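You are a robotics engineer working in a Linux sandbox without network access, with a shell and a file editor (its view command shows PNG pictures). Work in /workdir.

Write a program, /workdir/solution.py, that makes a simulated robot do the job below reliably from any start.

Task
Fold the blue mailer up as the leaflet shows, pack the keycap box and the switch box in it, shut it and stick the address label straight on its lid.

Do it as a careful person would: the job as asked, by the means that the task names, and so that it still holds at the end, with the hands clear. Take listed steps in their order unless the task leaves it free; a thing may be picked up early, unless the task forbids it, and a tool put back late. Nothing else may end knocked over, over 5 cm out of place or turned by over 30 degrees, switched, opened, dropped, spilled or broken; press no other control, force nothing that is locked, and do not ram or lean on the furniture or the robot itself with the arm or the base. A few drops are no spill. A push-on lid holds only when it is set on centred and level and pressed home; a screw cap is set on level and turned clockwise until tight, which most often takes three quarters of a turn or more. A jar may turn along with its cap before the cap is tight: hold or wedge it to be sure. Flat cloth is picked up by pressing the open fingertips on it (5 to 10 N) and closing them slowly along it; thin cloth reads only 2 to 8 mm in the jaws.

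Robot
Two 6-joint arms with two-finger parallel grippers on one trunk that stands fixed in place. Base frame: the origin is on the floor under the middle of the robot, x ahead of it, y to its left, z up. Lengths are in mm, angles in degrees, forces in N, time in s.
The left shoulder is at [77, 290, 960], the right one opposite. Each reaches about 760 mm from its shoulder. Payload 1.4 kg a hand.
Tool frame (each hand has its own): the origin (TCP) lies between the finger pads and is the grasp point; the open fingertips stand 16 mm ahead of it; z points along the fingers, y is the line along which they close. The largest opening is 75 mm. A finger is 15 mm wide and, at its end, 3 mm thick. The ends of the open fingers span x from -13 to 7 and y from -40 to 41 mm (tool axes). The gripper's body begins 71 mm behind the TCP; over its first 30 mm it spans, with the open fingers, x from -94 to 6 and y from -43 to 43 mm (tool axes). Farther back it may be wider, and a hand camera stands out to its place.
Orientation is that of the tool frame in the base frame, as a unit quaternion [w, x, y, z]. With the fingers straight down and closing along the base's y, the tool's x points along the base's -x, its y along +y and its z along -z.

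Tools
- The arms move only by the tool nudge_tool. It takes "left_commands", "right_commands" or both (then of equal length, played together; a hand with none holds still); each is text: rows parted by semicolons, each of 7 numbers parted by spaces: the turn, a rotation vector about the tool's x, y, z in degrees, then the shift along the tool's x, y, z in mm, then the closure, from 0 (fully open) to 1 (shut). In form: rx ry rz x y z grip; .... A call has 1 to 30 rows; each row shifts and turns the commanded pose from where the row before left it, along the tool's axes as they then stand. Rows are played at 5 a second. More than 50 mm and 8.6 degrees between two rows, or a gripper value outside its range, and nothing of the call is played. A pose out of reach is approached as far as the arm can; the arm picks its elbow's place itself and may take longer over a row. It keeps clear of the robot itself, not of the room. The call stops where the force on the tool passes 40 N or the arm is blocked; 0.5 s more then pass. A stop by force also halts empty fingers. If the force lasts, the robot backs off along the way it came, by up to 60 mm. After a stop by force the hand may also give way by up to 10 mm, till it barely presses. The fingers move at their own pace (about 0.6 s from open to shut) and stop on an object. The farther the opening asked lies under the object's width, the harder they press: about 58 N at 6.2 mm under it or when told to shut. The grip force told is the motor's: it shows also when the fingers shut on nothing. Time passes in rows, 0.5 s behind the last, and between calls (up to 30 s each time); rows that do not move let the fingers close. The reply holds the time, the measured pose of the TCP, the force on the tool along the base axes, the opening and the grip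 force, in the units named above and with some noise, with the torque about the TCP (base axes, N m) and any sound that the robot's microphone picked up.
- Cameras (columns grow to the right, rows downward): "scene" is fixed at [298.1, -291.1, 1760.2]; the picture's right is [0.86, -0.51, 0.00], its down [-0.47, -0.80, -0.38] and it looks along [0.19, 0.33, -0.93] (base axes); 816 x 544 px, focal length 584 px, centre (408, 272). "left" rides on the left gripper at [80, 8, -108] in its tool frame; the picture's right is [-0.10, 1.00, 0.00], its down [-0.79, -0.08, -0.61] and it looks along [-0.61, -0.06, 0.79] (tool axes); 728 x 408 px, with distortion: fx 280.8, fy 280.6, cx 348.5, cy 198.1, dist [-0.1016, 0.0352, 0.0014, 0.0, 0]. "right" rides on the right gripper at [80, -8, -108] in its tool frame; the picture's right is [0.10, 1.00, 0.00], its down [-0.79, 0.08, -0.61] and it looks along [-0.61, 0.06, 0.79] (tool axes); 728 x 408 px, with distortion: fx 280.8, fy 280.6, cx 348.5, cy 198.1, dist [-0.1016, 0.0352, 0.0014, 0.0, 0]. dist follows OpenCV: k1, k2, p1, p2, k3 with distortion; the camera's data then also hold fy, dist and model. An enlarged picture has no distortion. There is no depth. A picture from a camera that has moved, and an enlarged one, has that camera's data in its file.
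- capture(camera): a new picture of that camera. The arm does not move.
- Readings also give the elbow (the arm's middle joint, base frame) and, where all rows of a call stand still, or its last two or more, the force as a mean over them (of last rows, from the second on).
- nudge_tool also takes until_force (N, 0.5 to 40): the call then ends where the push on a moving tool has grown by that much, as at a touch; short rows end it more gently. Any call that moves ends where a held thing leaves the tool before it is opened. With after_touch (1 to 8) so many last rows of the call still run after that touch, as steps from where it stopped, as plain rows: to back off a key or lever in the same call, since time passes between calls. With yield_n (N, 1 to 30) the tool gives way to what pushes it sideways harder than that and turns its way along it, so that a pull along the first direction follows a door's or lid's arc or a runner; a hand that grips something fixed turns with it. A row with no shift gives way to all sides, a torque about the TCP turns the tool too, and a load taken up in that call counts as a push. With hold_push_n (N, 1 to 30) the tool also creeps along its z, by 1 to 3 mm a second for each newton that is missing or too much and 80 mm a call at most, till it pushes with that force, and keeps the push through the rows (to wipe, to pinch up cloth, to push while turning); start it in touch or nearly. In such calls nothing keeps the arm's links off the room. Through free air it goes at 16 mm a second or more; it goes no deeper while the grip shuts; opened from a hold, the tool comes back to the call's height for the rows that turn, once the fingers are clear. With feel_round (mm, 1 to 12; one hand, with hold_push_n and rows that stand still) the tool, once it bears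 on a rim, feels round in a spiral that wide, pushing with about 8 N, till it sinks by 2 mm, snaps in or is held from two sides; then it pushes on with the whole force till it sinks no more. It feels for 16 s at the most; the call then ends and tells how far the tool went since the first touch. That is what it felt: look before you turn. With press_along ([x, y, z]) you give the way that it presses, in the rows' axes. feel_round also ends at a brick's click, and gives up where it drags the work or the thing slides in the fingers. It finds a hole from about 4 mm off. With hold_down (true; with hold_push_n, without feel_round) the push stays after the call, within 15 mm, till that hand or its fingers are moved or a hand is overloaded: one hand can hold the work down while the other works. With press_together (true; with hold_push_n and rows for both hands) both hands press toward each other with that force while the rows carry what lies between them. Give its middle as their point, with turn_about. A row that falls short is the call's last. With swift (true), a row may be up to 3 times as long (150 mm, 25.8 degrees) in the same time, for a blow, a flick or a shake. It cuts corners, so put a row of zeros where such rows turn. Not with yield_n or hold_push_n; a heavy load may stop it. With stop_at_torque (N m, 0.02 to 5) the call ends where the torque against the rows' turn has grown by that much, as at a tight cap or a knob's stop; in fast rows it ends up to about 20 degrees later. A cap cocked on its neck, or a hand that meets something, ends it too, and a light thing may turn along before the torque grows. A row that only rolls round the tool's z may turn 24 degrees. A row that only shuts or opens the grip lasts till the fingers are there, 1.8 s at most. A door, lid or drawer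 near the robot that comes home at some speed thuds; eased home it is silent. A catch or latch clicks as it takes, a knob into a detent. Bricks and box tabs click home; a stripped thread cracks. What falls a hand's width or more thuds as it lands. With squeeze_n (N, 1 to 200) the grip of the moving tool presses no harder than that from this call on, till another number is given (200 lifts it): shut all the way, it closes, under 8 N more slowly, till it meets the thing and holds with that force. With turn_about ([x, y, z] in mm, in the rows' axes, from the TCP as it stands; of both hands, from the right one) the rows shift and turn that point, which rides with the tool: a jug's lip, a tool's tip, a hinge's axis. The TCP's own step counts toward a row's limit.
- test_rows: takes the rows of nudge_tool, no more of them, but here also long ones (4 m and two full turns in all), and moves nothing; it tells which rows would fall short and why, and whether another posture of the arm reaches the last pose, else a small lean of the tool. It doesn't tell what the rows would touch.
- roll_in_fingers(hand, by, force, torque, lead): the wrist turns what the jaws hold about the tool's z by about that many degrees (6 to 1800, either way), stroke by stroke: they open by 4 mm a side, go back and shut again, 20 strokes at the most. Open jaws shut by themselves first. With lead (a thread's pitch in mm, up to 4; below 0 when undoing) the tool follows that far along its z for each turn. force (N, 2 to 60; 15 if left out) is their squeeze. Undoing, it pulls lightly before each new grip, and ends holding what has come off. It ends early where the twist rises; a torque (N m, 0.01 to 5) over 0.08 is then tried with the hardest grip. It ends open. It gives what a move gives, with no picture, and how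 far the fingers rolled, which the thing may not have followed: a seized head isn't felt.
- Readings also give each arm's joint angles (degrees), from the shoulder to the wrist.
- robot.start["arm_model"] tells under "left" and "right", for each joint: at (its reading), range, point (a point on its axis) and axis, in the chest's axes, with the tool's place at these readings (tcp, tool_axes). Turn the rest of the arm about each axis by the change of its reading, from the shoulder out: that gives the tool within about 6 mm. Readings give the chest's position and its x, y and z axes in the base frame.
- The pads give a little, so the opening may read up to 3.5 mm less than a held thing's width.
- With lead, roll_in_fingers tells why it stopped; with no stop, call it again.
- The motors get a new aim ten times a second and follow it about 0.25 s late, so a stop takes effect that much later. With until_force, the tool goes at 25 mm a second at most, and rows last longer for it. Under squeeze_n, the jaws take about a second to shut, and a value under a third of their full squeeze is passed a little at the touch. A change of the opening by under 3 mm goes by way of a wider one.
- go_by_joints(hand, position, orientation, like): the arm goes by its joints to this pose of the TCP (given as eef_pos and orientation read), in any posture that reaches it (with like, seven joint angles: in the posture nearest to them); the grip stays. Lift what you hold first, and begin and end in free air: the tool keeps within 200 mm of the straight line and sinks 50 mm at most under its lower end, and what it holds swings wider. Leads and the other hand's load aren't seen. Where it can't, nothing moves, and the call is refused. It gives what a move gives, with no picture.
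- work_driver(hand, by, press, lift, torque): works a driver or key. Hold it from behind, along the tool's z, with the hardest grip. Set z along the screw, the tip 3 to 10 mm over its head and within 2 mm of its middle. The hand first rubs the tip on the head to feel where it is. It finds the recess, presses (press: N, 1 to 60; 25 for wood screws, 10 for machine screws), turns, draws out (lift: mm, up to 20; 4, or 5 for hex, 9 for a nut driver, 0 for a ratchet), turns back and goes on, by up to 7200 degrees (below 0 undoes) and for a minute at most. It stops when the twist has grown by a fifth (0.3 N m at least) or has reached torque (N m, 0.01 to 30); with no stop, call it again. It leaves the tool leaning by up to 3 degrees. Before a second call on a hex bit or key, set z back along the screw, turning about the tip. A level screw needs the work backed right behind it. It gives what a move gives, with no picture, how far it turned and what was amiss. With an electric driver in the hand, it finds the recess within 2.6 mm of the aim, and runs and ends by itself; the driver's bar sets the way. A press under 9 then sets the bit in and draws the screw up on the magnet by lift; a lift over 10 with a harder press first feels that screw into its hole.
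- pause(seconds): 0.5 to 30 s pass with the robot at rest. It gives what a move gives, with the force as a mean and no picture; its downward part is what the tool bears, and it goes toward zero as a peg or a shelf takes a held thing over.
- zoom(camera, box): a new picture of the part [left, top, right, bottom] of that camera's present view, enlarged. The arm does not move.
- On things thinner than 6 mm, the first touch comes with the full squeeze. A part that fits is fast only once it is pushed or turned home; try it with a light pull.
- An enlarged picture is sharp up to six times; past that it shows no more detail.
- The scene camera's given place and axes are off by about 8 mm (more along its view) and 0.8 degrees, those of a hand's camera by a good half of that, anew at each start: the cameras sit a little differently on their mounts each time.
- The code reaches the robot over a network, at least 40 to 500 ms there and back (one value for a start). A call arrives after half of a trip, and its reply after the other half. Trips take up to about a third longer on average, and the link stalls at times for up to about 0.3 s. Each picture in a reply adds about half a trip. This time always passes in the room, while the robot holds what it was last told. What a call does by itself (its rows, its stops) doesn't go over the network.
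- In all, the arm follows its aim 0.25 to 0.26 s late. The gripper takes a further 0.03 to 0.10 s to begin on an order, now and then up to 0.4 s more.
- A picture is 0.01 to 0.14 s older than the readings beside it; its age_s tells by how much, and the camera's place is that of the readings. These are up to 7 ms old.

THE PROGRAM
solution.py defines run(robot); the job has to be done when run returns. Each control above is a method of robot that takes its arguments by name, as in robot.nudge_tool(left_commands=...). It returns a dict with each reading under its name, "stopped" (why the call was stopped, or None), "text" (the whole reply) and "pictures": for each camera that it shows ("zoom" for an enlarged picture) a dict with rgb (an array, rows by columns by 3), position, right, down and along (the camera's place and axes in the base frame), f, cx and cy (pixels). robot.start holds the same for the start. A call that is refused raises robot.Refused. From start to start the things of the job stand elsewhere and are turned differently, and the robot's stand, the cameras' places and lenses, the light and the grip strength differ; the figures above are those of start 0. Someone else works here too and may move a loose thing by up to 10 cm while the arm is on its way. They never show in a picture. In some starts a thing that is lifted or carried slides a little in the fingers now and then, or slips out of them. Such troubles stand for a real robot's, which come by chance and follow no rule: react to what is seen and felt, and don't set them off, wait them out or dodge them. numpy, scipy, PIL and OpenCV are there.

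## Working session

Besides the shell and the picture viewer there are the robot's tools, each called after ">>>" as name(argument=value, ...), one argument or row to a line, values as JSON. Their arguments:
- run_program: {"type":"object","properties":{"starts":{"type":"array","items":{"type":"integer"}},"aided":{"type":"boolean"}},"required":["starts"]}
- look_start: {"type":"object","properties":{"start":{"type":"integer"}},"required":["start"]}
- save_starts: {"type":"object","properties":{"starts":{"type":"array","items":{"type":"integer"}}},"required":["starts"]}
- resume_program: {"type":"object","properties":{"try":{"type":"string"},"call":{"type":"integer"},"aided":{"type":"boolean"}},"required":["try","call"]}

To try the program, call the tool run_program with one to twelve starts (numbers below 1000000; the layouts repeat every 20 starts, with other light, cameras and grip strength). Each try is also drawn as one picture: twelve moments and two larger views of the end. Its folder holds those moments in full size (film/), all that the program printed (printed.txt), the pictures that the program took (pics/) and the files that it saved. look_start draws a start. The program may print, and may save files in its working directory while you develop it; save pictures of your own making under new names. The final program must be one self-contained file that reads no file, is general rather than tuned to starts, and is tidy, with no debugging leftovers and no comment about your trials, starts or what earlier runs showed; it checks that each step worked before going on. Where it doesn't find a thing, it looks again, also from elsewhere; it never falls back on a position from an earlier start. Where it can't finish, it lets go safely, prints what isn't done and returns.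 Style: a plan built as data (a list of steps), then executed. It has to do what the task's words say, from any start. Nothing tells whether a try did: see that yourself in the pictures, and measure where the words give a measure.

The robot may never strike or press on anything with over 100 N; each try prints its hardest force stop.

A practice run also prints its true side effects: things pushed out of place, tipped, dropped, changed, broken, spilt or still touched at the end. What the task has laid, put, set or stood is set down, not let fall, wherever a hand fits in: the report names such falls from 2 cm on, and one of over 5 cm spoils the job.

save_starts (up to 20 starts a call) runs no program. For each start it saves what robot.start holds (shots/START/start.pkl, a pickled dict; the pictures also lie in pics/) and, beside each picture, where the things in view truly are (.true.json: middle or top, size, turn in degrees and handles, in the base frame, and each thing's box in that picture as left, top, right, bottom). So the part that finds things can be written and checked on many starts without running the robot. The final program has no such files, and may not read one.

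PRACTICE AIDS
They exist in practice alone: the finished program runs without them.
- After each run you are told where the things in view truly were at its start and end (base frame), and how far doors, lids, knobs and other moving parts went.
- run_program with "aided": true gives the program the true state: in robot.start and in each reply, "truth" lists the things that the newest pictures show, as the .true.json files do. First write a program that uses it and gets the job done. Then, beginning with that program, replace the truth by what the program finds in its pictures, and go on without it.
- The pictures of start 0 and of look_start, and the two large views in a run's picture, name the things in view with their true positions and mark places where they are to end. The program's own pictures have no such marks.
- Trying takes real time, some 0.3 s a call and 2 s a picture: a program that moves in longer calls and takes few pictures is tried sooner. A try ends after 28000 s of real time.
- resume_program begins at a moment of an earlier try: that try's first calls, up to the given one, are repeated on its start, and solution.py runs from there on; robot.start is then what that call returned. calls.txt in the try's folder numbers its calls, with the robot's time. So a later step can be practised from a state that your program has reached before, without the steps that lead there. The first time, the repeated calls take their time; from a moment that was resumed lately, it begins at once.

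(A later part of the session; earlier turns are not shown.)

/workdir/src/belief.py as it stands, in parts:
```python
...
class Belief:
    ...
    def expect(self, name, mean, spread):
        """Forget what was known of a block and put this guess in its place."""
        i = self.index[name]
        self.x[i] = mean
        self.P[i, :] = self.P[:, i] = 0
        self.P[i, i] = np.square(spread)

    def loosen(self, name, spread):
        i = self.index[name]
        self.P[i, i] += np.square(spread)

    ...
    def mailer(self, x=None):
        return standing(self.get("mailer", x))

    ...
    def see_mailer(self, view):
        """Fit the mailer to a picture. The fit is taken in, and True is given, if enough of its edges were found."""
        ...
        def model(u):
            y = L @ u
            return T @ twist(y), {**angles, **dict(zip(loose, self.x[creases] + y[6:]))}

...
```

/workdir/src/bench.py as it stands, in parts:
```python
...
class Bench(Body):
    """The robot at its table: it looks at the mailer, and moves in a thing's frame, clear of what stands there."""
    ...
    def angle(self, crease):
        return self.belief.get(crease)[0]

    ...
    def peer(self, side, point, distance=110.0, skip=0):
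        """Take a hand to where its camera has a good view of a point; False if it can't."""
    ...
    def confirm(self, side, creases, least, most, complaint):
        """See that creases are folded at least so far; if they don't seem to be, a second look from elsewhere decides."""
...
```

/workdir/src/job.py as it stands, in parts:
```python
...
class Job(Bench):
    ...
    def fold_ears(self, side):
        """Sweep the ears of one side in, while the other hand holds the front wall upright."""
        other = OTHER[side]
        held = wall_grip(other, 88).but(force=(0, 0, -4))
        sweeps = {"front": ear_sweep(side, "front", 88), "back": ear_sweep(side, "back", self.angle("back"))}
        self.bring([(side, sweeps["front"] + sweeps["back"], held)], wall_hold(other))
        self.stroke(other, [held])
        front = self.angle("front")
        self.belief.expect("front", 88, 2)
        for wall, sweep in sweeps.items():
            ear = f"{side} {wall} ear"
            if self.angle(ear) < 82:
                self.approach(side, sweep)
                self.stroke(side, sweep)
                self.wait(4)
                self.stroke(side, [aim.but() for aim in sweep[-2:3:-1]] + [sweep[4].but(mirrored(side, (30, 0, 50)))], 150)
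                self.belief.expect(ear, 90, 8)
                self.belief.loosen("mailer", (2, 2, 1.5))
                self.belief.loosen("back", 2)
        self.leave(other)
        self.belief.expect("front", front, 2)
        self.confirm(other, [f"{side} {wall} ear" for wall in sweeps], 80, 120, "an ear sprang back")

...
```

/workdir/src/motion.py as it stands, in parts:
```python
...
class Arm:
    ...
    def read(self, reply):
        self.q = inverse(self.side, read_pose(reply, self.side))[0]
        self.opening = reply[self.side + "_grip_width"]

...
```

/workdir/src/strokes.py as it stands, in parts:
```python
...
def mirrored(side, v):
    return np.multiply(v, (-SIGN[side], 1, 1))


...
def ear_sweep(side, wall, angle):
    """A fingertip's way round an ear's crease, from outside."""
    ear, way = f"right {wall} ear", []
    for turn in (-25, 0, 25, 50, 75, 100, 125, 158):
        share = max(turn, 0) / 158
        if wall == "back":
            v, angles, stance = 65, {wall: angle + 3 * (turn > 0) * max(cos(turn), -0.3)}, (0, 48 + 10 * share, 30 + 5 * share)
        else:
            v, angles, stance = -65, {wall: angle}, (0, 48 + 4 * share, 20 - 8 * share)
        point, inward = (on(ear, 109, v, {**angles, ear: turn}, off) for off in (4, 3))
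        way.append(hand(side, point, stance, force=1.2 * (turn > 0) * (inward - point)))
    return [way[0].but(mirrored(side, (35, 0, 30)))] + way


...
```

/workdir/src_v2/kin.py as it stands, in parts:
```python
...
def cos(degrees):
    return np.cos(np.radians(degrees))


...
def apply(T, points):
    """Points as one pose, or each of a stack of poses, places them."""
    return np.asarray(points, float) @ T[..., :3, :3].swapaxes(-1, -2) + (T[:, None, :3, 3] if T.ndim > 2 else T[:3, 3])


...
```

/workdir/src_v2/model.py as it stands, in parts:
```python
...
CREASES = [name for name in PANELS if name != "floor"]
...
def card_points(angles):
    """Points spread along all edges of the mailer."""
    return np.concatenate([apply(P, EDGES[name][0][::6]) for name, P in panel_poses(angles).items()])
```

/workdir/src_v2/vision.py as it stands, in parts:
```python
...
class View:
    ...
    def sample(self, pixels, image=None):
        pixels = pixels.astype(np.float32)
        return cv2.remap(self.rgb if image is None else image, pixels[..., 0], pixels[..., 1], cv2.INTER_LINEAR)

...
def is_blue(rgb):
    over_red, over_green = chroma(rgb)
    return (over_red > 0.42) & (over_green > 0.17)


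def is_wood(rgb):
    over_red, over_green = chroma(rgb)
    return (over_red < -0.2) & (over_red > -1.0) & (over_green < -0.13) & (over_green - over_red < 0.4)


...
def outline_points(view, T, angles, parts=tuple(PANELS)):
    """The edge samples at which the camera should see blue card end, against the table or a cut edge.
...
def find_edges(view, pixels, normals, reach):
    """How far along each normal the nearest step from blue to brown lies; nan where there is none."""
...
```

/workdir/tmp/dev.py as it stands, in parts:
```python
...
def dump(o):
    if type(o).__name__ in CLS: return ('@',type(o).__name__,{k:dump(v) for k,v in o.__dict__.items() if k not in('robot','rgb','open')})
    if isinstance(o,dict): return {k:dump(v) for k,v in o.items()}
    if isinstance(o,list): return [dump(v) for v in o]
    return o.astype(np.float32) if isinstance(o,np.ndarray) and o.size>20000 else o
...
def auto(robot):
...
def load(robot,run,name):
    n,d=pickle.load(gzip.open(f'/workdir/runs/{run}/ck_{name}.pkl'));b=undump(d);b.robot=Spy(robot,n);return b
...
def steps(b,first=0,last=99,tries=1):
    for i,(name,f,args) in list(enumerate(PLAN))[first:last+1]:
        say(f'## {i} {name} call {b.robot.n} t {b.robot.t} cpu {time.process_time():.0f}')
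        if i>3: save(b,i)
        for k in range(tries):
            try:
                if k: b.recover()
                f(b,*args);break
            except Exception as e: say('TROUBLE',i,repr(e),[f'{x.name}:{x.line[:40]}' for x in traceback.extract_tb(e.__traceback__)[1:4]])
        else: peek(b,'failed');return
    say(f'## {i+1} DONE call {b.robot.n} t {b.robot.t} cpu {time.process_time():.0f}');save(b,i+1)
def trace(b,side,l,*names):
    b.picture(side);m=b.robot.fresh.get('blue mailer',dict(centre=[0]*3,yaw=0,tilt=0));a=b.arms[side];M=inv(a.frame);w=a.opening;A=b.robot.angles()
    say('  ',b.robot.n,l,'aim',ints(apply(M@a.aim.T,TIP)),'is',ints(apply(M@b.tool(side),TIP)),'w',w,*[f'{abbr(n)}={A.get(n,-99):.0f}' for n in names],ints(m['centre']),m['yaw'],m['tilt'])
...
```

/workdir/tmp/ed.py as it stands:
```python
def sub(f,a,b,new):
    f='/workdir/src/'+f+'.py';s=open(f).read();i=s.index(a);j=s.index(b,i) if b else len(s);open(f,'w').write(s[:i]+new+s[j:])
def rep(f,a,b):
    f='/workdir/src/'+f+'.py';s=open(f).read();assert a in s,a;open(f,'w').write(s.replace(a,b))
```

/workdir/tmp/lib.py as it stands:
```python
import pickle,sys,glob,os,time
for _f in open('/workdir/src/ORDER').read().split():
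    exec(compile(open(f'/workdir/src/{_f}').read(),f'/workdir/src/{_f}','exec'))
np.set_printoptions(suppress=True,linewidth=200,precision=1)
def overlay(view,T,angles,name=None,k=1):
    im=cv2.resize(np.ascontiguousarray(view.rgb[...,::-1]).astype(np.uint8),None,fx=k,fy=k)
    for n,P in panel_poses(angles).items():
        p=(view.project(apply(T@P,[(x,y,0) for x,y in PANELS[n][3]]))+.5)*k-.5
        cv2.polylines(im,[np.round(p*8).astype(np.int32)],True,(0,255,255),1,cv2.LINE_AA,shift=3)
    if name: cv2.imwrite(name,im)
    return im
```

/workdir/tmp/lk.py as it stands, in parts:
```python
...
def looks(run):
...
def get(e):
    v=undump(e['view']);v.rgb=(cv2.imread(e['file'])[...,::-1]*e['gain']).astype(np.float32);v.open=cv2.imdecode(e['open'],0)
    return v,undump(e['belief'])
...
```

>>> resume_program(
  try="098_start10",
  call=162,
  aided=true,
)

```text
start 10: the program ran to its end; ended at 417 s after 49 calls; force stops 0; side effects: none; picture: runs/103_start10/film.png
truly, at the start (base frame, mm): blue mailer middle [302.0, 50.0, 741.0], turned -88.0 degrees; keycap box middle [575.0, 260.0, 748.0], turned -105.0 degrees; blue mailer inside top [306.0, 50.0, 743.0], turned -88.0 degrees; switch box middle [386.0, -183.0, 748.0], turned -41.0 degrees; address label middle [466.0, -133.0, 815.0], turned -86.0 degrees; blue mailer left back ear middle [377.0, 151.0, 741.0], turned to 0.0 degrees (shut 90.0, open 0.0); blue mailer left wall top middle [298.0, 191.0, 741.0], turned to -0.0 degrees (shut 90.0, open 0.0); blue mailer left outer wall middle [299.0, 159.0, 741.0], turned to -0.0 degrees (shut 90.0, open 0.0); blue mailer left inner wall middle [297.0, 222.0, 741.0], turned to -0.0 degrees (shut 90.0, open 0.0); blue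 mailer right inner wall middle [307.0, -121.0, 741.0], turned to -0.0 degrees (shut 90.0, open 0.0); blue mailer right wall top middle [306.0, -90.0, 741.0], turned to -0.0 degrees (shut 90.0, open 0.0); label feeder middle [509.0, -130.0, 777.0], turned -86.0 degrees; blue mailer left lid wing middle [456.0, 145.0, 741.0], turned to 0.0 degrees (shut 90.0, open 0.0); blue mailer right outer wall middle [305.0, -59.0, 741.0], turned to -0.0 degrees (shut 90.0, open 0.0); blue mailer right back ear middle [383.0, -46.0, 741.0], turned to 0.0 degrees (shut 90.0, open 0.0); blue mailer left front ear middle [222.0, 147.0, 741.0], turned to -0.0 degrees (shut 90.0, open 0.0)
truly, at the end (base frame, mm): blue mailer middle [387.0, 81.0, 741.0], turned -94.0 degrees; keycap box middle [575.0, 260.0, 748.0], turned -105.0 degrees; blue mailer inside top [391.0, 81.0, 743.0], turned -94.0 degrees; switch box middle [386.0, -183.0, 748.0], turned -41.0 degrees; address label middle [466.0, -133.0, 815.0], turned -86.0 degrees; blue mailer left wall top middle [397.0, 222.0, 742.0], turned to 0.1 degrees (shut 90.0, open 0.0); blue mailer left back ear middle [434.0, 157.0, 775.0], turned to 84.8 degrees (shut 90.0, open 0.0); blue mailer left inner wall middle [399.0, 252.0, 742.0], turned to 0.0 degrees (shut 90.0, open 0.0); blue mailer left outer wall middle [395.0, 190.0, 742.0], turned to 0.1 degrees (shut 90.0, open 0.0); blue mailer left lid wing middle [480.0, 164.0, 841.0], turned to 0.3 degrees (shut 90.0, open 0.0); blue mailer left front ear middle [360.0, 159.0, 772.0], turned to 93.1 degrees (shut 90.0, open 0.0); blue mailer front wall middle [333.0, 85.0, 769.0], turned to 81.4 degrees (shut 90.0, open 0.0); blue mailer lid middle [474.0, 75.0, 841.0], turned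 to 7.4 degrees (shut 90.0, open 0.0); blue mailer tuck flap middle [491.0, 74.0, 912.0], turned to 6.9 degrees (shut 90.0, open 0.0); blue mailer back wall middle [449.0, 77.0, 768.0], turned to 66.6 degrees (shut 90.0, open 0.0); blue mailer right front ear middle [326.0, -14.0, 768.0], turned to -0.3 degrees (shut 90.0, open 0.0)
truly, parts that move: blue mailer left back ear turns from 90 (shut) to 0 (open) degrees: 0 at the start, -1.2 to 145.9 on the way, 84.8 at the end; blue mailer left wall top turns from 90 (shut) to 0 (open) degrees: -0 at the start, -0 to 0.1 on the way, 0.1 at the end; blue mailer left outer wall turns from 90 (shut) to 0 (open) degrees: -0 at the start, -0 to 0.1 on the way, 0.1 at the end; blue mailer left inner wall turns from 90 (shut) to 0 (open) degrees: -0 at the start, -0 to -0 on the way, 0 at the end; blue mailer right inner wall turns from 90 (shut) to 0 (open) degrees: -0 at the start, -0 to -0 on the way, -0 at the end; blue mailer right wall top turns from 90 (shut) to 0 (open) degrees: -0 at the start, -0 to 1.3 on the way, 1.1 at the end; blue mailer left lid wing turns from 90 (shut) to 0 (open) degrees: 0 at the start, 0 to 0.3 on the way, 0.3 at the end; blue mailer right outer wall turns from 90 (shut) to 0 (open) degrees: -0 at the start, -0 to 0.6 on the way, 0.5 at the end
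```

```bash
cd /workdir && ./show 9; cat tmp/lk.py
```

```text
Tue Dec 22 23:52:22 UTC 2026
=== runs/103_start10
## 9 fold the left ears in call 162 t 350.4 cpu 1
  165 r 98/161 386,175,-86 err 4,4,1 lid=7/8 tuck=12/7
     right pinch 168 aim 42,-53,30 is 40,-50,31 lag [ 0.1  0.7 -0.3 -0.2 -0.  -0.3] w 2.5 F -0,-3,0
   site 395,85,-94 16
  170 s 212/240 394,88,-93 err 5,3,1 front=86/86 back=78/77 tuck=7
  173 l UNSEEN 110/239 394,88,-93 err 7,7,1 
  178 l UNSEEN 49/149 394,88,-93 err 7,7,1 LFE=90
   180 0 aim -139,70,42 is -142,68,43 w 0.0 front=89 back=77 LBE=-1 lid=-99 LW=0 387,81,741 -94.0 0
   182 1 aim -104,70,12 is -111,72,14 w 0.0 front=89 back=77 LBE=-1 lid=-99 LW=0 387,81,741 -94.0 0
   184 2 aim -109,57,14 is -113,58,12 w 0.0 front=89 back=77 LBE=14 lid=-99 LW=0 387,81,742 -94.0 0
   186 3 aim -108,42,15 is -107,39,14 w 0.0 front=89 back=82 LBE=35 lid=-99 LW=0 387,81,742 -94.0 0
   188 4 aim -101,30,17 is -101,28,16 w 0.0 front=89 back=82 LBE=49 lid=-99 LW=0 387,81,742 -94.0 0
   190 5 aim -89,23,18 is -91,21,18 w 0.0 front=89 back=80 LBE=68 lid=-99 LW=0 387,81,741 -94.0 0
   192 6 aim -75,21,19 is -77,19,19 w 0.0 front=89 back=80 LBE=91 lid=-99 LW=0 387,81,741 -94.0 0
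   194 7 aim -62,25,19 is -63,22,18 w 0.0 front=89 back=79 LBE=113 lid=-99 LW=0 387,81,741 -94.0 0
   196 8 aim -49,37,17 is -51,37,18 w 0.0 front=89 back=66 LBE=146 lid=-99 LW=0 387,81,741 -94.0 0
   199 0 aim -62,25,19 is -64,23,17 w 0.0 front=89 back=67 LBE=113 lid=-99 LW=0 387,81,741 -94.0 0
   201 1 aim -75,21,19 is -78,19,17 w 0.0 front=89 back=67 LBE=91 lid=-99 LW=0 387,81,741 -94.0 0
   203 2 aim -89,23,18 is -91,22,16 w 0.0 front=89 back=67 LBE=85 lid=-99 LW=0 387,81,741 -94.0 0
   205 3 aim -101,30,17 is -102,29,15 w 0.0 front=89 back=67 LBE=85 lid=-99 LW=0 387,81,741 -94.0 0
   207 4 aim -131,30,67 is -133,29,65 w 0.0 front=89 back=66 LBE=85 lid=-99 LW=0 387,81,741 -94.0 0
  209 r 92/147 392,83,-94 err 5,2,-0 front=81/81 back=69/66 LFE=46/93 LBE=58/85
  211 r 195/279 391,84,-94 err 4,3,0 LFE=92/93 LBE=84/85
## 10 DONE call 211 t 416.4 cpu 6
# python3 tmp/lk.py run:call[,call..] ...  -> tmp/a.png  (belief before in yellow, after refit in green; RAW=1 none)
exec(open('/workdir/tmp/lib.py').read());import gzip
CLS={k:globals()[k] for k in('Block','Clutter','Job','Arm','Aim','Belief','View')}
def undump(o):
    if isinstance(o,tuple) and len(o)==3 and isinstance(o[0],str) and o[0]=='@':
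        c=CLS[o[1]];x=c.__new__(c);x.__dict__.update({k:undump(v) for k,v in o[2].items()});return x
    if isinstance(o,dict): return {k:undump(v) for k,v in o.items()}
    if isinstance(o,list): return [undump(v) for v in o]
    return o
def rdir(run): a,b=run.split('_');return f'/workdir/runs/{int(a):03d}_start{b}'
def ck(run,n): return undump(pickle.load(gzip.open(f'{rdir(run)}/ck_{n}.pkl'))[1])
def looks(run):
    d=rdir(run);f=open(d+'/looks.pkl','rb');out=[]
    while True:
        try: out.append(pickle.load(f))
        except Exception: break
    pics=sorted(p for p in glob.glob(d+'/pics/*.png') if not os.path.basename(p).startswith('000'))[-len(out):]
    res={}
    for e,p in zip(out,pics): e['file']=p;res[e['n']]=e
    return res
def get(e):
    v=undump(e['view']);v.rgb=(cv2.imread(e['file'])[...,::-1]*e['gain']).astype(np.float32);v.open=cv2.imdecode(e['open'],0)
    return v,undump(e['belief'])
def draw(im,v,B,col):
    T=inv(B.camera(v)())@B.mailer()
    for n,P in panel_poses(B.angles()).items():
        p=v.project(apply(T@P,[(x,y,0) for x,y in PANELS[n][3]]));cv2.polylines(im,[np.round(p*8).astype(np.int32)],True,col,1,cv2.LINE_AA,shift=3)
def montage(ims,w=520,cols=3):
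    h=int(w*.6);ims=[cv2.resize(i,(w,h),interpolation=cv2.INTER_AREA) for i in ims];cols=min(cols,len(ims))
    while len(ims)%cols: ims.append(ims[0]*0)
    cv2.imwrite('/workdir/tmp/a.png',np.vstack([np.hstack(ims[i:i+cols]) for i in range(0,len(ims),cols)]))
if __name__=='__main__' and sys.argv[0].endswith('lk.py'):
    ims=[]
    for a in sys.argv[1:]:
        run,calls=a.split(':');E=looks(run);K=list(E)
        for c in calls.split(','):
            ks=[K[int(c)]] if c[0]=='-' else [k for k in K if int(c.split('-')[0])<=k<=int(c.split('-')[-1])]
            for k in ks:
                v,B=get(E[k]);im=np.ascontiguousarray(v.rgb[...,::-1].clip(0,255)).astype(np.uint8)
                if not os.environ.get('RAW'):
                    im[v.open==0]//=2;draw(im,v,B,(0,255,255))
                    if os.environ.get('FIT') and B.see_mailer(v): draw(im,v,B,(0,255,0))
                cv2.putText(im,f'{run}:{k}',(5,22),0,.7,(255,255,255),2);ims.append(im)
    montage(ims,int(os.environ.get('W',520)),int(os.environ.get('C',3)))
```

```bash
cd /workdir && cat > tmp/x.py <<'EOF'
import sys;sys.path.insert(0,'/workdir/tmp')
from ed import *
rep('strokes','{wall: angle + 3 * (turn > 0) * max(cos(turn), -0.3)}','{wall: np.interp(turn, (0, 25, 125, 158), (angle, 82, 78, 66))}')
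rep('job','''        self.belief.expect("front", front, 2)
        self.confirm(other,''','''        self.belief.expect("front", 81, 2)
        self.peer(other, apply(self.belief.mailer(), mirrored(side, (30, 0, 50))))
        self.confirm(other,''')
rep('job','''        front = self.angle("front")
''','')
rep('job','''                self.belief.loosen("back", 2)
''','')
rep('job','''        self.belief.expect("front", 81, 2)
''','''        self.belief.expect("front", 81, 2)
        self.belief.expect("back", 68, 5)
''')
EOF
python3 tmp/x.py && cat > tmp/r.py <<'EOF'

def run(robot):
    b,i=auto(robot)
    steps(b,i,10)
    st=Bench.stroke
    def st2(b,side,aims,speed=80.):
        st(b,side,aims,speed);s='left' if b.angle('left outer')<50 else 'right';trace(b,s,f'{side} {len(aims)}','back','lid',s+' outer',s+' top',s+' inner')
    Bench.stroke=st2
    if steps(b,11,12)!='ok': return
    Bench.stroke=st
    steps(b,13,16)
EOF
sed -i "s/;save(b,i+1)$/;save(b,i+1);return 'ok'/" tmp/dev.py; ./mk tmp/r.py
cat > tmp/v1.py <<'EOF'
exec(open('/workdir/tmp/lk.py').read())
import copy,multiprocessing as mp
_fo=fit_outline
def fit_outline(view,model,count,reaches):
    x,cov,f=_fo(view,model,count,reaches);global LAST;LAST=(model(x),f);return x,cov,f
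def stats(v,B):
    B.see_mailer(v);(T,A),f=LAST
    ch,px,nr=outline_points(v,T,A)
    if not len(ch): return T,A,0,0,0,0
    s=find_edges(v,px,nr,3);fit=np.abs(np.nan_to_num(s,nan=9))<2
    line=v.sample(px[:,None]+np.array([-6,-3,0,3,6])[:,None]*nr[:,None])
    return T,A,int(fit.sum()),len(fit),int((is_wood(line[:,:2]).all(1)&~fit).sum()),int((is_blue(line).all(1)&~fit).sum())
def one(a):
    run,k=a;v,B=get(looks(run)[k])
    for c in CREASES: B.loosen(c,3*(abs(B.get(c)[0])>1))
    T,A,*s=stats(v,copy.deepcopy(B));out=[(run,k,v.name,0,*s)];r=np.random.default_rng(k)
    for j in range(3):
        C=copy.deepcopy(B);C.x[C.index['mailer']]+=r.normal(size=3)*(20,20,8)
        try: T2,A2,*s=stats(v,C)
        except Exception as e: continue
        out.append((run,k,v.name,np.abs(apply(T,card_points(A))-apply(T2,card_points(A))).max()+.001,*s))
    return out
if __name__=='__main__':
    jobs=[(r,k) for r in('102_10','98_10','98_7','98_0','98_4') for k in looks(r) if k>30]
    res=sum(mp.Pool(4).map(one,jobs),[]);pickle.dump(res,open('/workdir/tmp/v1.pkl','wb'))
EOF
(timeout 900 python3 tmp/v1.py > tmp/v1.out 2>&1 &) ; nproc
```

```text
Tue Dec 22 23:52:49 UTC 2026
2
```

>>> resume_program(
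  try="098_start10",
  call=162,
  aided=true,
)

```text
start 10: the program ran to its end; ended at 597 s after 134 calls; force stops 0; side effects: none; picture: runs/104_start10/film.png
truly, at the start (base frame, mm): blue mailer middle [302.0, 50.0, 741.0], turned -88.0 degrees; keycap box middle [575.0, 260.0, 748.0], turned -105.0 degrees; blue mailer inside top [306.0, 50.0, 743.0], turned -88.0 degrees; switch box middle [386.0, -183.0, 748.0], turned -41.0 degrees; address label middle [466.0, -133.0, 815.0], turned -86.0 degrees; blue mailer left back ear middle [377.0, 151.0, 741.0], turned to 0.0 degrees (shut 90.0, open 0.0); blue mailer left wall top middle [298.0, 191.0, 741.0], turned to -0.0 degrees (shut 90.0, open 0.0); blue mailer left outer wall middle [299.0, 159.0, 741.0], turned to -0.0 degrees (shut 90.0, open 0.0); blue mailer left inner wall middle [297.0, 222.0, 741.0], turned to -0.0 degrees (shut 90.0, open 0.0); blue mailer right inner wall middle [307.0, -121.0, 741.0], turned to -0.0 degrees (shut 90.0, open 0.0); blue mailer right wall top middle [306.0, -90.0, 741.0], turned to -0.0 degrees (shut 90.0, open 0.0); label feeder middle [509.0, -130.0, 777.0], turned -86.0 degrees; blue mailer left lid wing middle [456.0, 145.0, 741.0], turned to 0.0 degrees (shut 90.0, open 0.0); blue mailer right outer wall middle [305.0, -59.0, 741.0], turned to -0.0 degrees (shut 90.0, open 0.0); blue mailer right back ear middle [383.0, -46.0, 741.0], turned to 0.0 degrees (shut 90.0, open 0.0); blue mailer left front ear middle [222.0, 147.0, 741.0], turned to -0.0 degrees (shut 90.0, open 0.0)
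truly, at the end (base frame, mm): blue mailer middle [361.0, 68.0, 741.0], turned -94.0 degrees; keycap box middle [575.0, 260.0, 748.0], turned -105.0 degrees; blue mailer inside top [365.0, 67.0, 743.0], turned -94.0 degrees; switch box middle [386.0, -183.0, 748.0], turned -41.0 degrees; address label middle [466.0, -133.0, 815.0], turned -86.0 degrees; blue mailer left lid wing middle [414.0, 154.0, 847.0], turned to 0.4 degrees (shut 90.0, open 0.0); blue mailer left wall top middle [367.0, 145.0, 799.0], turned to 81.2 degrees (shut 90.0, open 0.0); blue mailer left outer wall middle [367.0, 148.0, 770.0], turned to 89.6 degrees (shut 90.0, open 0.0); blue mailer left inner wall middle [366.0, 141.0, 772.0], turned to 98.0 degrees (shut 90.0, open 0.0); blue mailer tuck flap middle [401.0, 65.0, 921.0], turned to 0.2 degrees (shut 90.0, open 0.0); blue mailer lid middle [407.0, 64.0, 847.0], turned to 5.1 degrees (shut 90.0, open 0.0); blue mailer left front ear middle [336.0, 147.0, 770.0], turned to 89.4 degrees (shut 90.0, open 0.0); blue mailer back wall middle [411.0, 64.0, 770.0], turned to 89.8 degrees (shut 90.0, open 0.0); blue mailer front wall middle [308.0, 72.0, 770.0], turned to 86.1 degrees (shut 90.0, open 0.0); blue mailer right lid wing middle [401.0, -25.0, 848.0], turned to -1.4 degrees (shut 90.0, open 0.0); blue mailer right inner wall middle [354.0, -22.0, 806.0], turned to 45.5 degrees (shut 90.0, open 0.0)
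truly, parts that move: blue mailer left back ear turns from 90 (shut) to 0 (open) degrees: 0 at the start, -1.2 to 149.4 on the way, 89.4 at the end; blue mailer left wall top turns from 90 (shut) to 0 (open) degrees: -0 at the start, -0 to 87 on the way, 81.2 at the end; blue mailer left outer wall turns from 90 (shut) to 0 (open) degrees: -0 at the start, -0 to 89.9 on the way, 89.6 at the end; blue mailer left inner wall turns from 90 (shut) to 0 (open) degrees: -0 at the start, -0 to 110.1 on the way, 98 at the end; blue mailer right inner wall turns from 90 (shut) to 0 (open) degrees: -0 at the start, -0 to 83.3 on the way, 45.5 at the end; blue mailer right wall top turns from 90 (shut) to 0 (open) degrees: -0 at the start, -0 to 97.9 on the way, 58.8 at the end; blue mailer left lid wing turns from 90 (shut) to 0 (open) degrees: 0 at the start, 0 to 0.9 on the way, 0.4 at the end; blue mailer right outer wall turns from 90 (shut) to 0 (open) degrees: -0 at the start, -0 to 90.3 on the way, 52.9 at the end
```

```bash
cd /workdir && ./show 9; cat tmp/v1.out | tail -3
```

```text
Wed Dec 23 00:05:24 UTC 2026
=== runs/104_start10
## 9 fold the left ears in call 162 t 350.4 cpu 0
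  165 r 101/164 386,175,-86 err 4,4,1 tuck=13/7
     right pinch 170 aim 42,-53,30 is 42,-54,29 lag [ 0.  -0.7 -0.1  0.2 -0.1  0.2] w 2.6 F 0,1,-0
   site 395,85,-94 16
  172 s 226/238 391,87,-94 err 4,4,0 front=86/86 back=78/78 lid=8/8 tuck=7
  175 l UNSEEN 111/235 391,87,-94 err 5,6,0 
  180 l UNSEEN 50/150 391,87,-94 err 5,6,0 LFE=90
  186 r 217/283 388,83,-94 err 3,2,0 front=82/81 back=65/65 LFE=93/95 LBE=88/87
## 10 fold the right ears in call 186 t 398.7 cpu 4
  189 l 126/233 387,83,-94 err 2,2,0 
     left pinch 194 aim -42,-53,30 is -43,-54,29 lag [ 0.4  0.2 -0.1  0.1 -0.3  0.5] w 2.3 F 2,0,0
   site 365,190,-71 16
  196 s 220/233 363,189,-72 err 5,3,-0 front=87/86
  199 r 114/225 363,189,-72 err 8,2,0 
  204 r UNSEEN 57/156 363,189,-72 err 8,1,0 RFE=90/95
  210 l 192/287 360,191,-72 err 5,3,0 front=82/82 LFE=96 RFE=98/95 RBE=88/86
## 11 DONE call 210 t 453.5 cpu 10
## 11 fold the left side call 210 t 453.5 cpu 10
  212 l 123/199 360,191,-72 err 5,3,0 
   214 left 2 aim -42,-53,30 is -45,-55,30 w 39.9 back=64 lid=-99 LO=0 LT=0 LI=-99 355,188,741 -72.0 0
     left pinch 218 aim -42,-53,30 is -43,-50,33 lag [ 0.4  0.2 -0.3  0.1  0.2  0.4] w 2.8 F 0,0,0
   site 335,10,-117 16
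  221 s 237/269 338,14,-116 err 5,4,-0 front=86/86
  224 r UNSEEN 78/201 338,14,-116 err 5,4,-0 front=86/82
   226 right 2 aim -67,-61,80 is -68,-61,80 w 33.7 back=66 lid=7 LO=0 LT=0 LI=-99 333,10,741 -116.0 0
     right pinch 227 aim 56,91,101 is 54,93,102 lag [-0.   0.6 -0.5  0.1 -0.1 -0.1] w 2.4 F -1,-0,0
  229 l UNSEEN 51/164 338,14,-116 err 7,3,-0 front=86/82
   231 right 1 aim -219,-5,48 is -221,-8,48 w 0.0 back=66 lid=6 LO=0 LT=0 LI=0 318,11,771 -116.0 15
   233 left 4 aim -176,-5,38 is -177,-9,37 w 0.0 back=66 lid=6 LO=0 LT=0 LI=0 318,11,771 -116.0 15
   235 right 1 aim -176,-5,38 is -177,-9,37 w 0.0 back=66 lid=6 LO=12 LT=7 LI=6 316,14,761 -115.0 13
   237 left 3 aim -103,-8,96 is -109,-7,95 w 0.0 back=59 lid=5 LO=66 LT=7 LI=6 317,12,749 -115.0 4
   239 right 1 aim -103,-8,96 is -109,-8,94 w 0.0 back=84 lid=15 LO=69 LT=5 LI=5 319,14,742 -116.0 1
   241 left 9 aim -72,16,21 is -69,18,27 w 22.0 back=86 lid=13 LO=89 LT=87 LI=74 328,10,742 -117.0 0
     left pinch 242 aim -76,16,21 is -75,19,27 lag [ 0.1  1.  -0.   0.7  0.6 -0.1] w 8.6 F -0,-2,2
     left pinch 243 aim -76,16,21 is -75,19,27 lag [ 0.   1.   0.   0.6  0.4 -0.1] w 9.2 F 0,-2,2
   ! 244 ['heard: click']
   245 left 5 aim -76,16,9 is -76,9,5 w 9.2 back=88 lid=12 LO=90 LT=81 LI=100 328,10,741 -117.0 0
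   248 right 1 aim 56,54,109 is 55,55,111 w 2.4 back=82 lid=6 RO=-99 RT=-99 RI=-99 322,13,746 -116.0 5
  250 l 104/187 330,12,-112 err 6,3,-0 front=82/82 back=88/88 lid=-0/6 tuck=6/0 LFE=90/90 LO=89/90 LT=81/81 LI=99/98
## 12 fold the right side call 250 t 524.7 cpu 16
  252 l 118/174 330,12,-112 err 6,3,-0 lid=3/6 tuck=4/0
   254 left 2 aim 131,59,139 is 132,58,139 w 34.2 back=88 lid=6 RO=-99 RT=-99 RI=-99 324,9,741 -112.0 0
     left pinch 258 aim -42,-53,30 is -43,-51,31 lag [ 0.3 -0.2  0.2 -0.3  0.2  0.4] w 2.2 F 2,-1,-0
   site 365,70,-90 8
  261 s 164/201 365,68,-90 err 6,5,-0 front=85/86 lid=5/6 RFE=95/95
  264 l 80/160 365,68,-90 err 5,4,-0 
   266 left 2 aim 376,155,274 is 377,153,272 w 34.2 back=87 lid=6 RO=-99 RT=-99 RI=-99 360,64,741 -90.0 0
     left pinch 270 aim -56,54,109 is -56,55,110 lag [ 0.4  0.2 -0.1 -0.8 -0.1  0.7] w 2.2 F -4,-1,0
  272 r UNSEEN 32/163 365,68,-90 err 12,4,1 TILT 5 front=86/91
   274 left 1 aim 219,-5,48 is 218,-4,48 w 0.3 back=87 lid=5 RO=0 RT=1 RI=1 352,69,763 -91.0 12
   276 right 4 aim 176,-5,38 is 177,-9,35 w 0.3 back=87 lid=5 RO=2 RT=1 RI=1 352,69,763 -91.0 12
   278 left 1 aim 176,-5,38 is 178,-9,34 w 0.3 back=87 lid=7 RO=15 RT=8 RI=7 347,63,753 -91.0 11
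   280 right 3 aim 103,-8,96 is 109,-8,92 w 0.3 back=77 lid=7 RO=69 RT=6 RI=4 346,65,752 -91.0 10
   282 left 1 aim 103,-8,96 is 109,-9,91 w 0.3 back=87 lid=11 RO=71 RT=4 RI=4 351,66,743 -90.0 1
   284 right 9 aim 73,16,21 is 69,15,28 w 21.6 back=89 lid=11 RO=90 RT=98 RI=61 361,68,742 -89.0 0
     right pinch 285 aim 77,16,21 is 70,17,28 lag [-0.5  0.3  0.3  0.3 -0.1 -1.2] w 16.9 F -1,0,2
     right pinch 286 aim 77,16,21 is 71,17,28 lag [-0.4  0.3  0.4  0.2 -0.  -1. ] w 17.5 F -1,2,1
   288 right 5 aim 77,16,9 is 71,15,15 w 19.2 back=90 lid=10 RO=89 RT=85 RI=81 363,68,742 -90.0 0
   291 left 1 aim 77,-9,79 is 79,-10,77 w 33.4 back=84 lid=4 RO=56 RT=62 RI=50 356,65,746 -91.0 5
  293 r UNSEEN 79/181 365,68,-90 err 4,0,4 lid=0/5 RFE=90/89 RBE=90/86 RO=90/53 RT=81/59 RI=99/48
  295 s 175/245 366,72,-94 err 5,4,-0 back=91/90 lid=5/5 tuck=0/0 RI=99/46
TROUBLE 12 Trouble("the side's tab didn't click home") ['fold_side:raise Trouble("the side\'s tab didn\'t cli']
  296 peek failed 366,72,-94 err 5,4,-0 RI=99/46
```

```bash
cd /workdir && RAW=1 C=3 W=640 python3 tmp/lk.py 104_10:241,245,229,284,288,293; python3 - <<'EOF'
import pickle,numpy as np
R=pickle.load(open('/workdir/tmp/v1.pkl','rb'))
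def f(r): return (r[4],round(r[4]/max(r[5],1),2),round((r[6]+r[7])/max(r[4],1),2))
g=[r for r in R if r[3]==0];bad=[r for r in R if r[3]>6]
print(len(g),len(bad))
print('true, low share:',[(r[0],r[1],r[2][0],*f(r)) for r in g if r[4]<0.55*r[5] or f(r)[2]>.2])
print('false:',sorted([(f(r)[2],f(r)[0],f(r)[1],r[2][0],round(r[3])) for r in bad if r[4]>=25])[:40])
EOF
```

```text
142 303
true, low share: [('102_10', 175, 'l', 110, 0.47, 0.01), ('102_10', 180, 'l', 49, 0.35, 0.02), ('102_10', 190, 'l', 89, 0.46, 0.11), ('102_10', 200, 'r', 116, 0.51, 0.01), ('102_10', 205, 'r', 58, 0.37, 0.0), ('102_10', 223, 's', 119, 0.68, 0.25), ('102_10', 226, 'r', 8, 0.03, 24.25), ('102_10', 232, 's', 9, 0.03, 29.78), ('98_10', 124, 'l', 71, 0.48, 0.58), ('98_10', 135, 'l', 73, 0.58, 0.4), ('98_7', 104, 'l', 72, 0.54, 0.57), ('98_0', 35, 's', 157, 0.51, 0.04), ('98_0', 37, 'l', 48, 0.4, 0.1), ('98_0', 102, 'r', 50, 0.42, 0.42), ('98_0', 110, 'l', 84, 0.42, 1.18), ('98_0', 121, 'r', 43, 0.35, 0.44), ('98_0', 129, 'l', 85, 0.42, 1.16), ('98_4', 104, 'r', 102, 0.41, 0.94), ('98_4', 110, 's', 65, 0.31, 0.49)]
false: [(0.22, 98, 0.62, 'r', 10), (0.23, 111, 0.71, 'r', 12), (0.33, 76, 0.53, 'r', 25), (0.37, 38, 0.35, 'r', 16), (0.38, 56, 0.4, 'l', 6), (0.43, 53, 0.36, 'l', 17), (0.44, 61, 0.46, 'l', 15), (0.5, 42, 0.3, 'l', 11), (0.53, 49, 0.42, 'l', 12), (0.56, 48, 0.39, 'l', 18), (0.63, 70, 0.45, 'r', 27), (0.64, 73, 0.46, 'r', 19), (0.65, 92, 0.47, 'r', 23), (0.7, 166, 0.49, 'l', 26), (0.88, 51, 0.37, 'r', 25), (0.93, 99, 0.45, 's', 22), (1.01, 91, 0.37, 'r', 21), (1.08, 37, 0.32, 'l', 18), (1.14, 37, 0.32, 'l', 18), (1.15, 48, 0.32, 'r', 21), (1.2, 60, 0.33, 'r', 28), (1.24, 54, 0.26, 'r', 23), (1.24, 72, 0.27, 'r', 14), (1.38, 29, 0.26, 'r', 26), (1.38, 63, 0.26, 'r', 25), (1.38, 76, 0.4,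 's', 50), (1.42, 43, 0.27, 'l', 23), (1.42, 62, 0.29, 'l', 34), (1.43, 40, 0.29, 'l', 32), (1.44, 78, 0.4, 's', 13), (1.55, 31, 0.27, 'l', 29), (1.56, 50, 0.24, 'r', 33), (1.61, 33, 0.28, 'l', 24), (1.65, 34, 0.3, 'r', 15), (1.67, 64, 0.21, 's', 25), (1.69, 45, 0.21, 'l', 21), (1.69, 80, 0.29, 'r', 34), (1.72, 82, 0.31, 's', 32), (1.76, 29, 0.23, 'l', 37), (1.81, 31, 0.1, 's', 14)]
```

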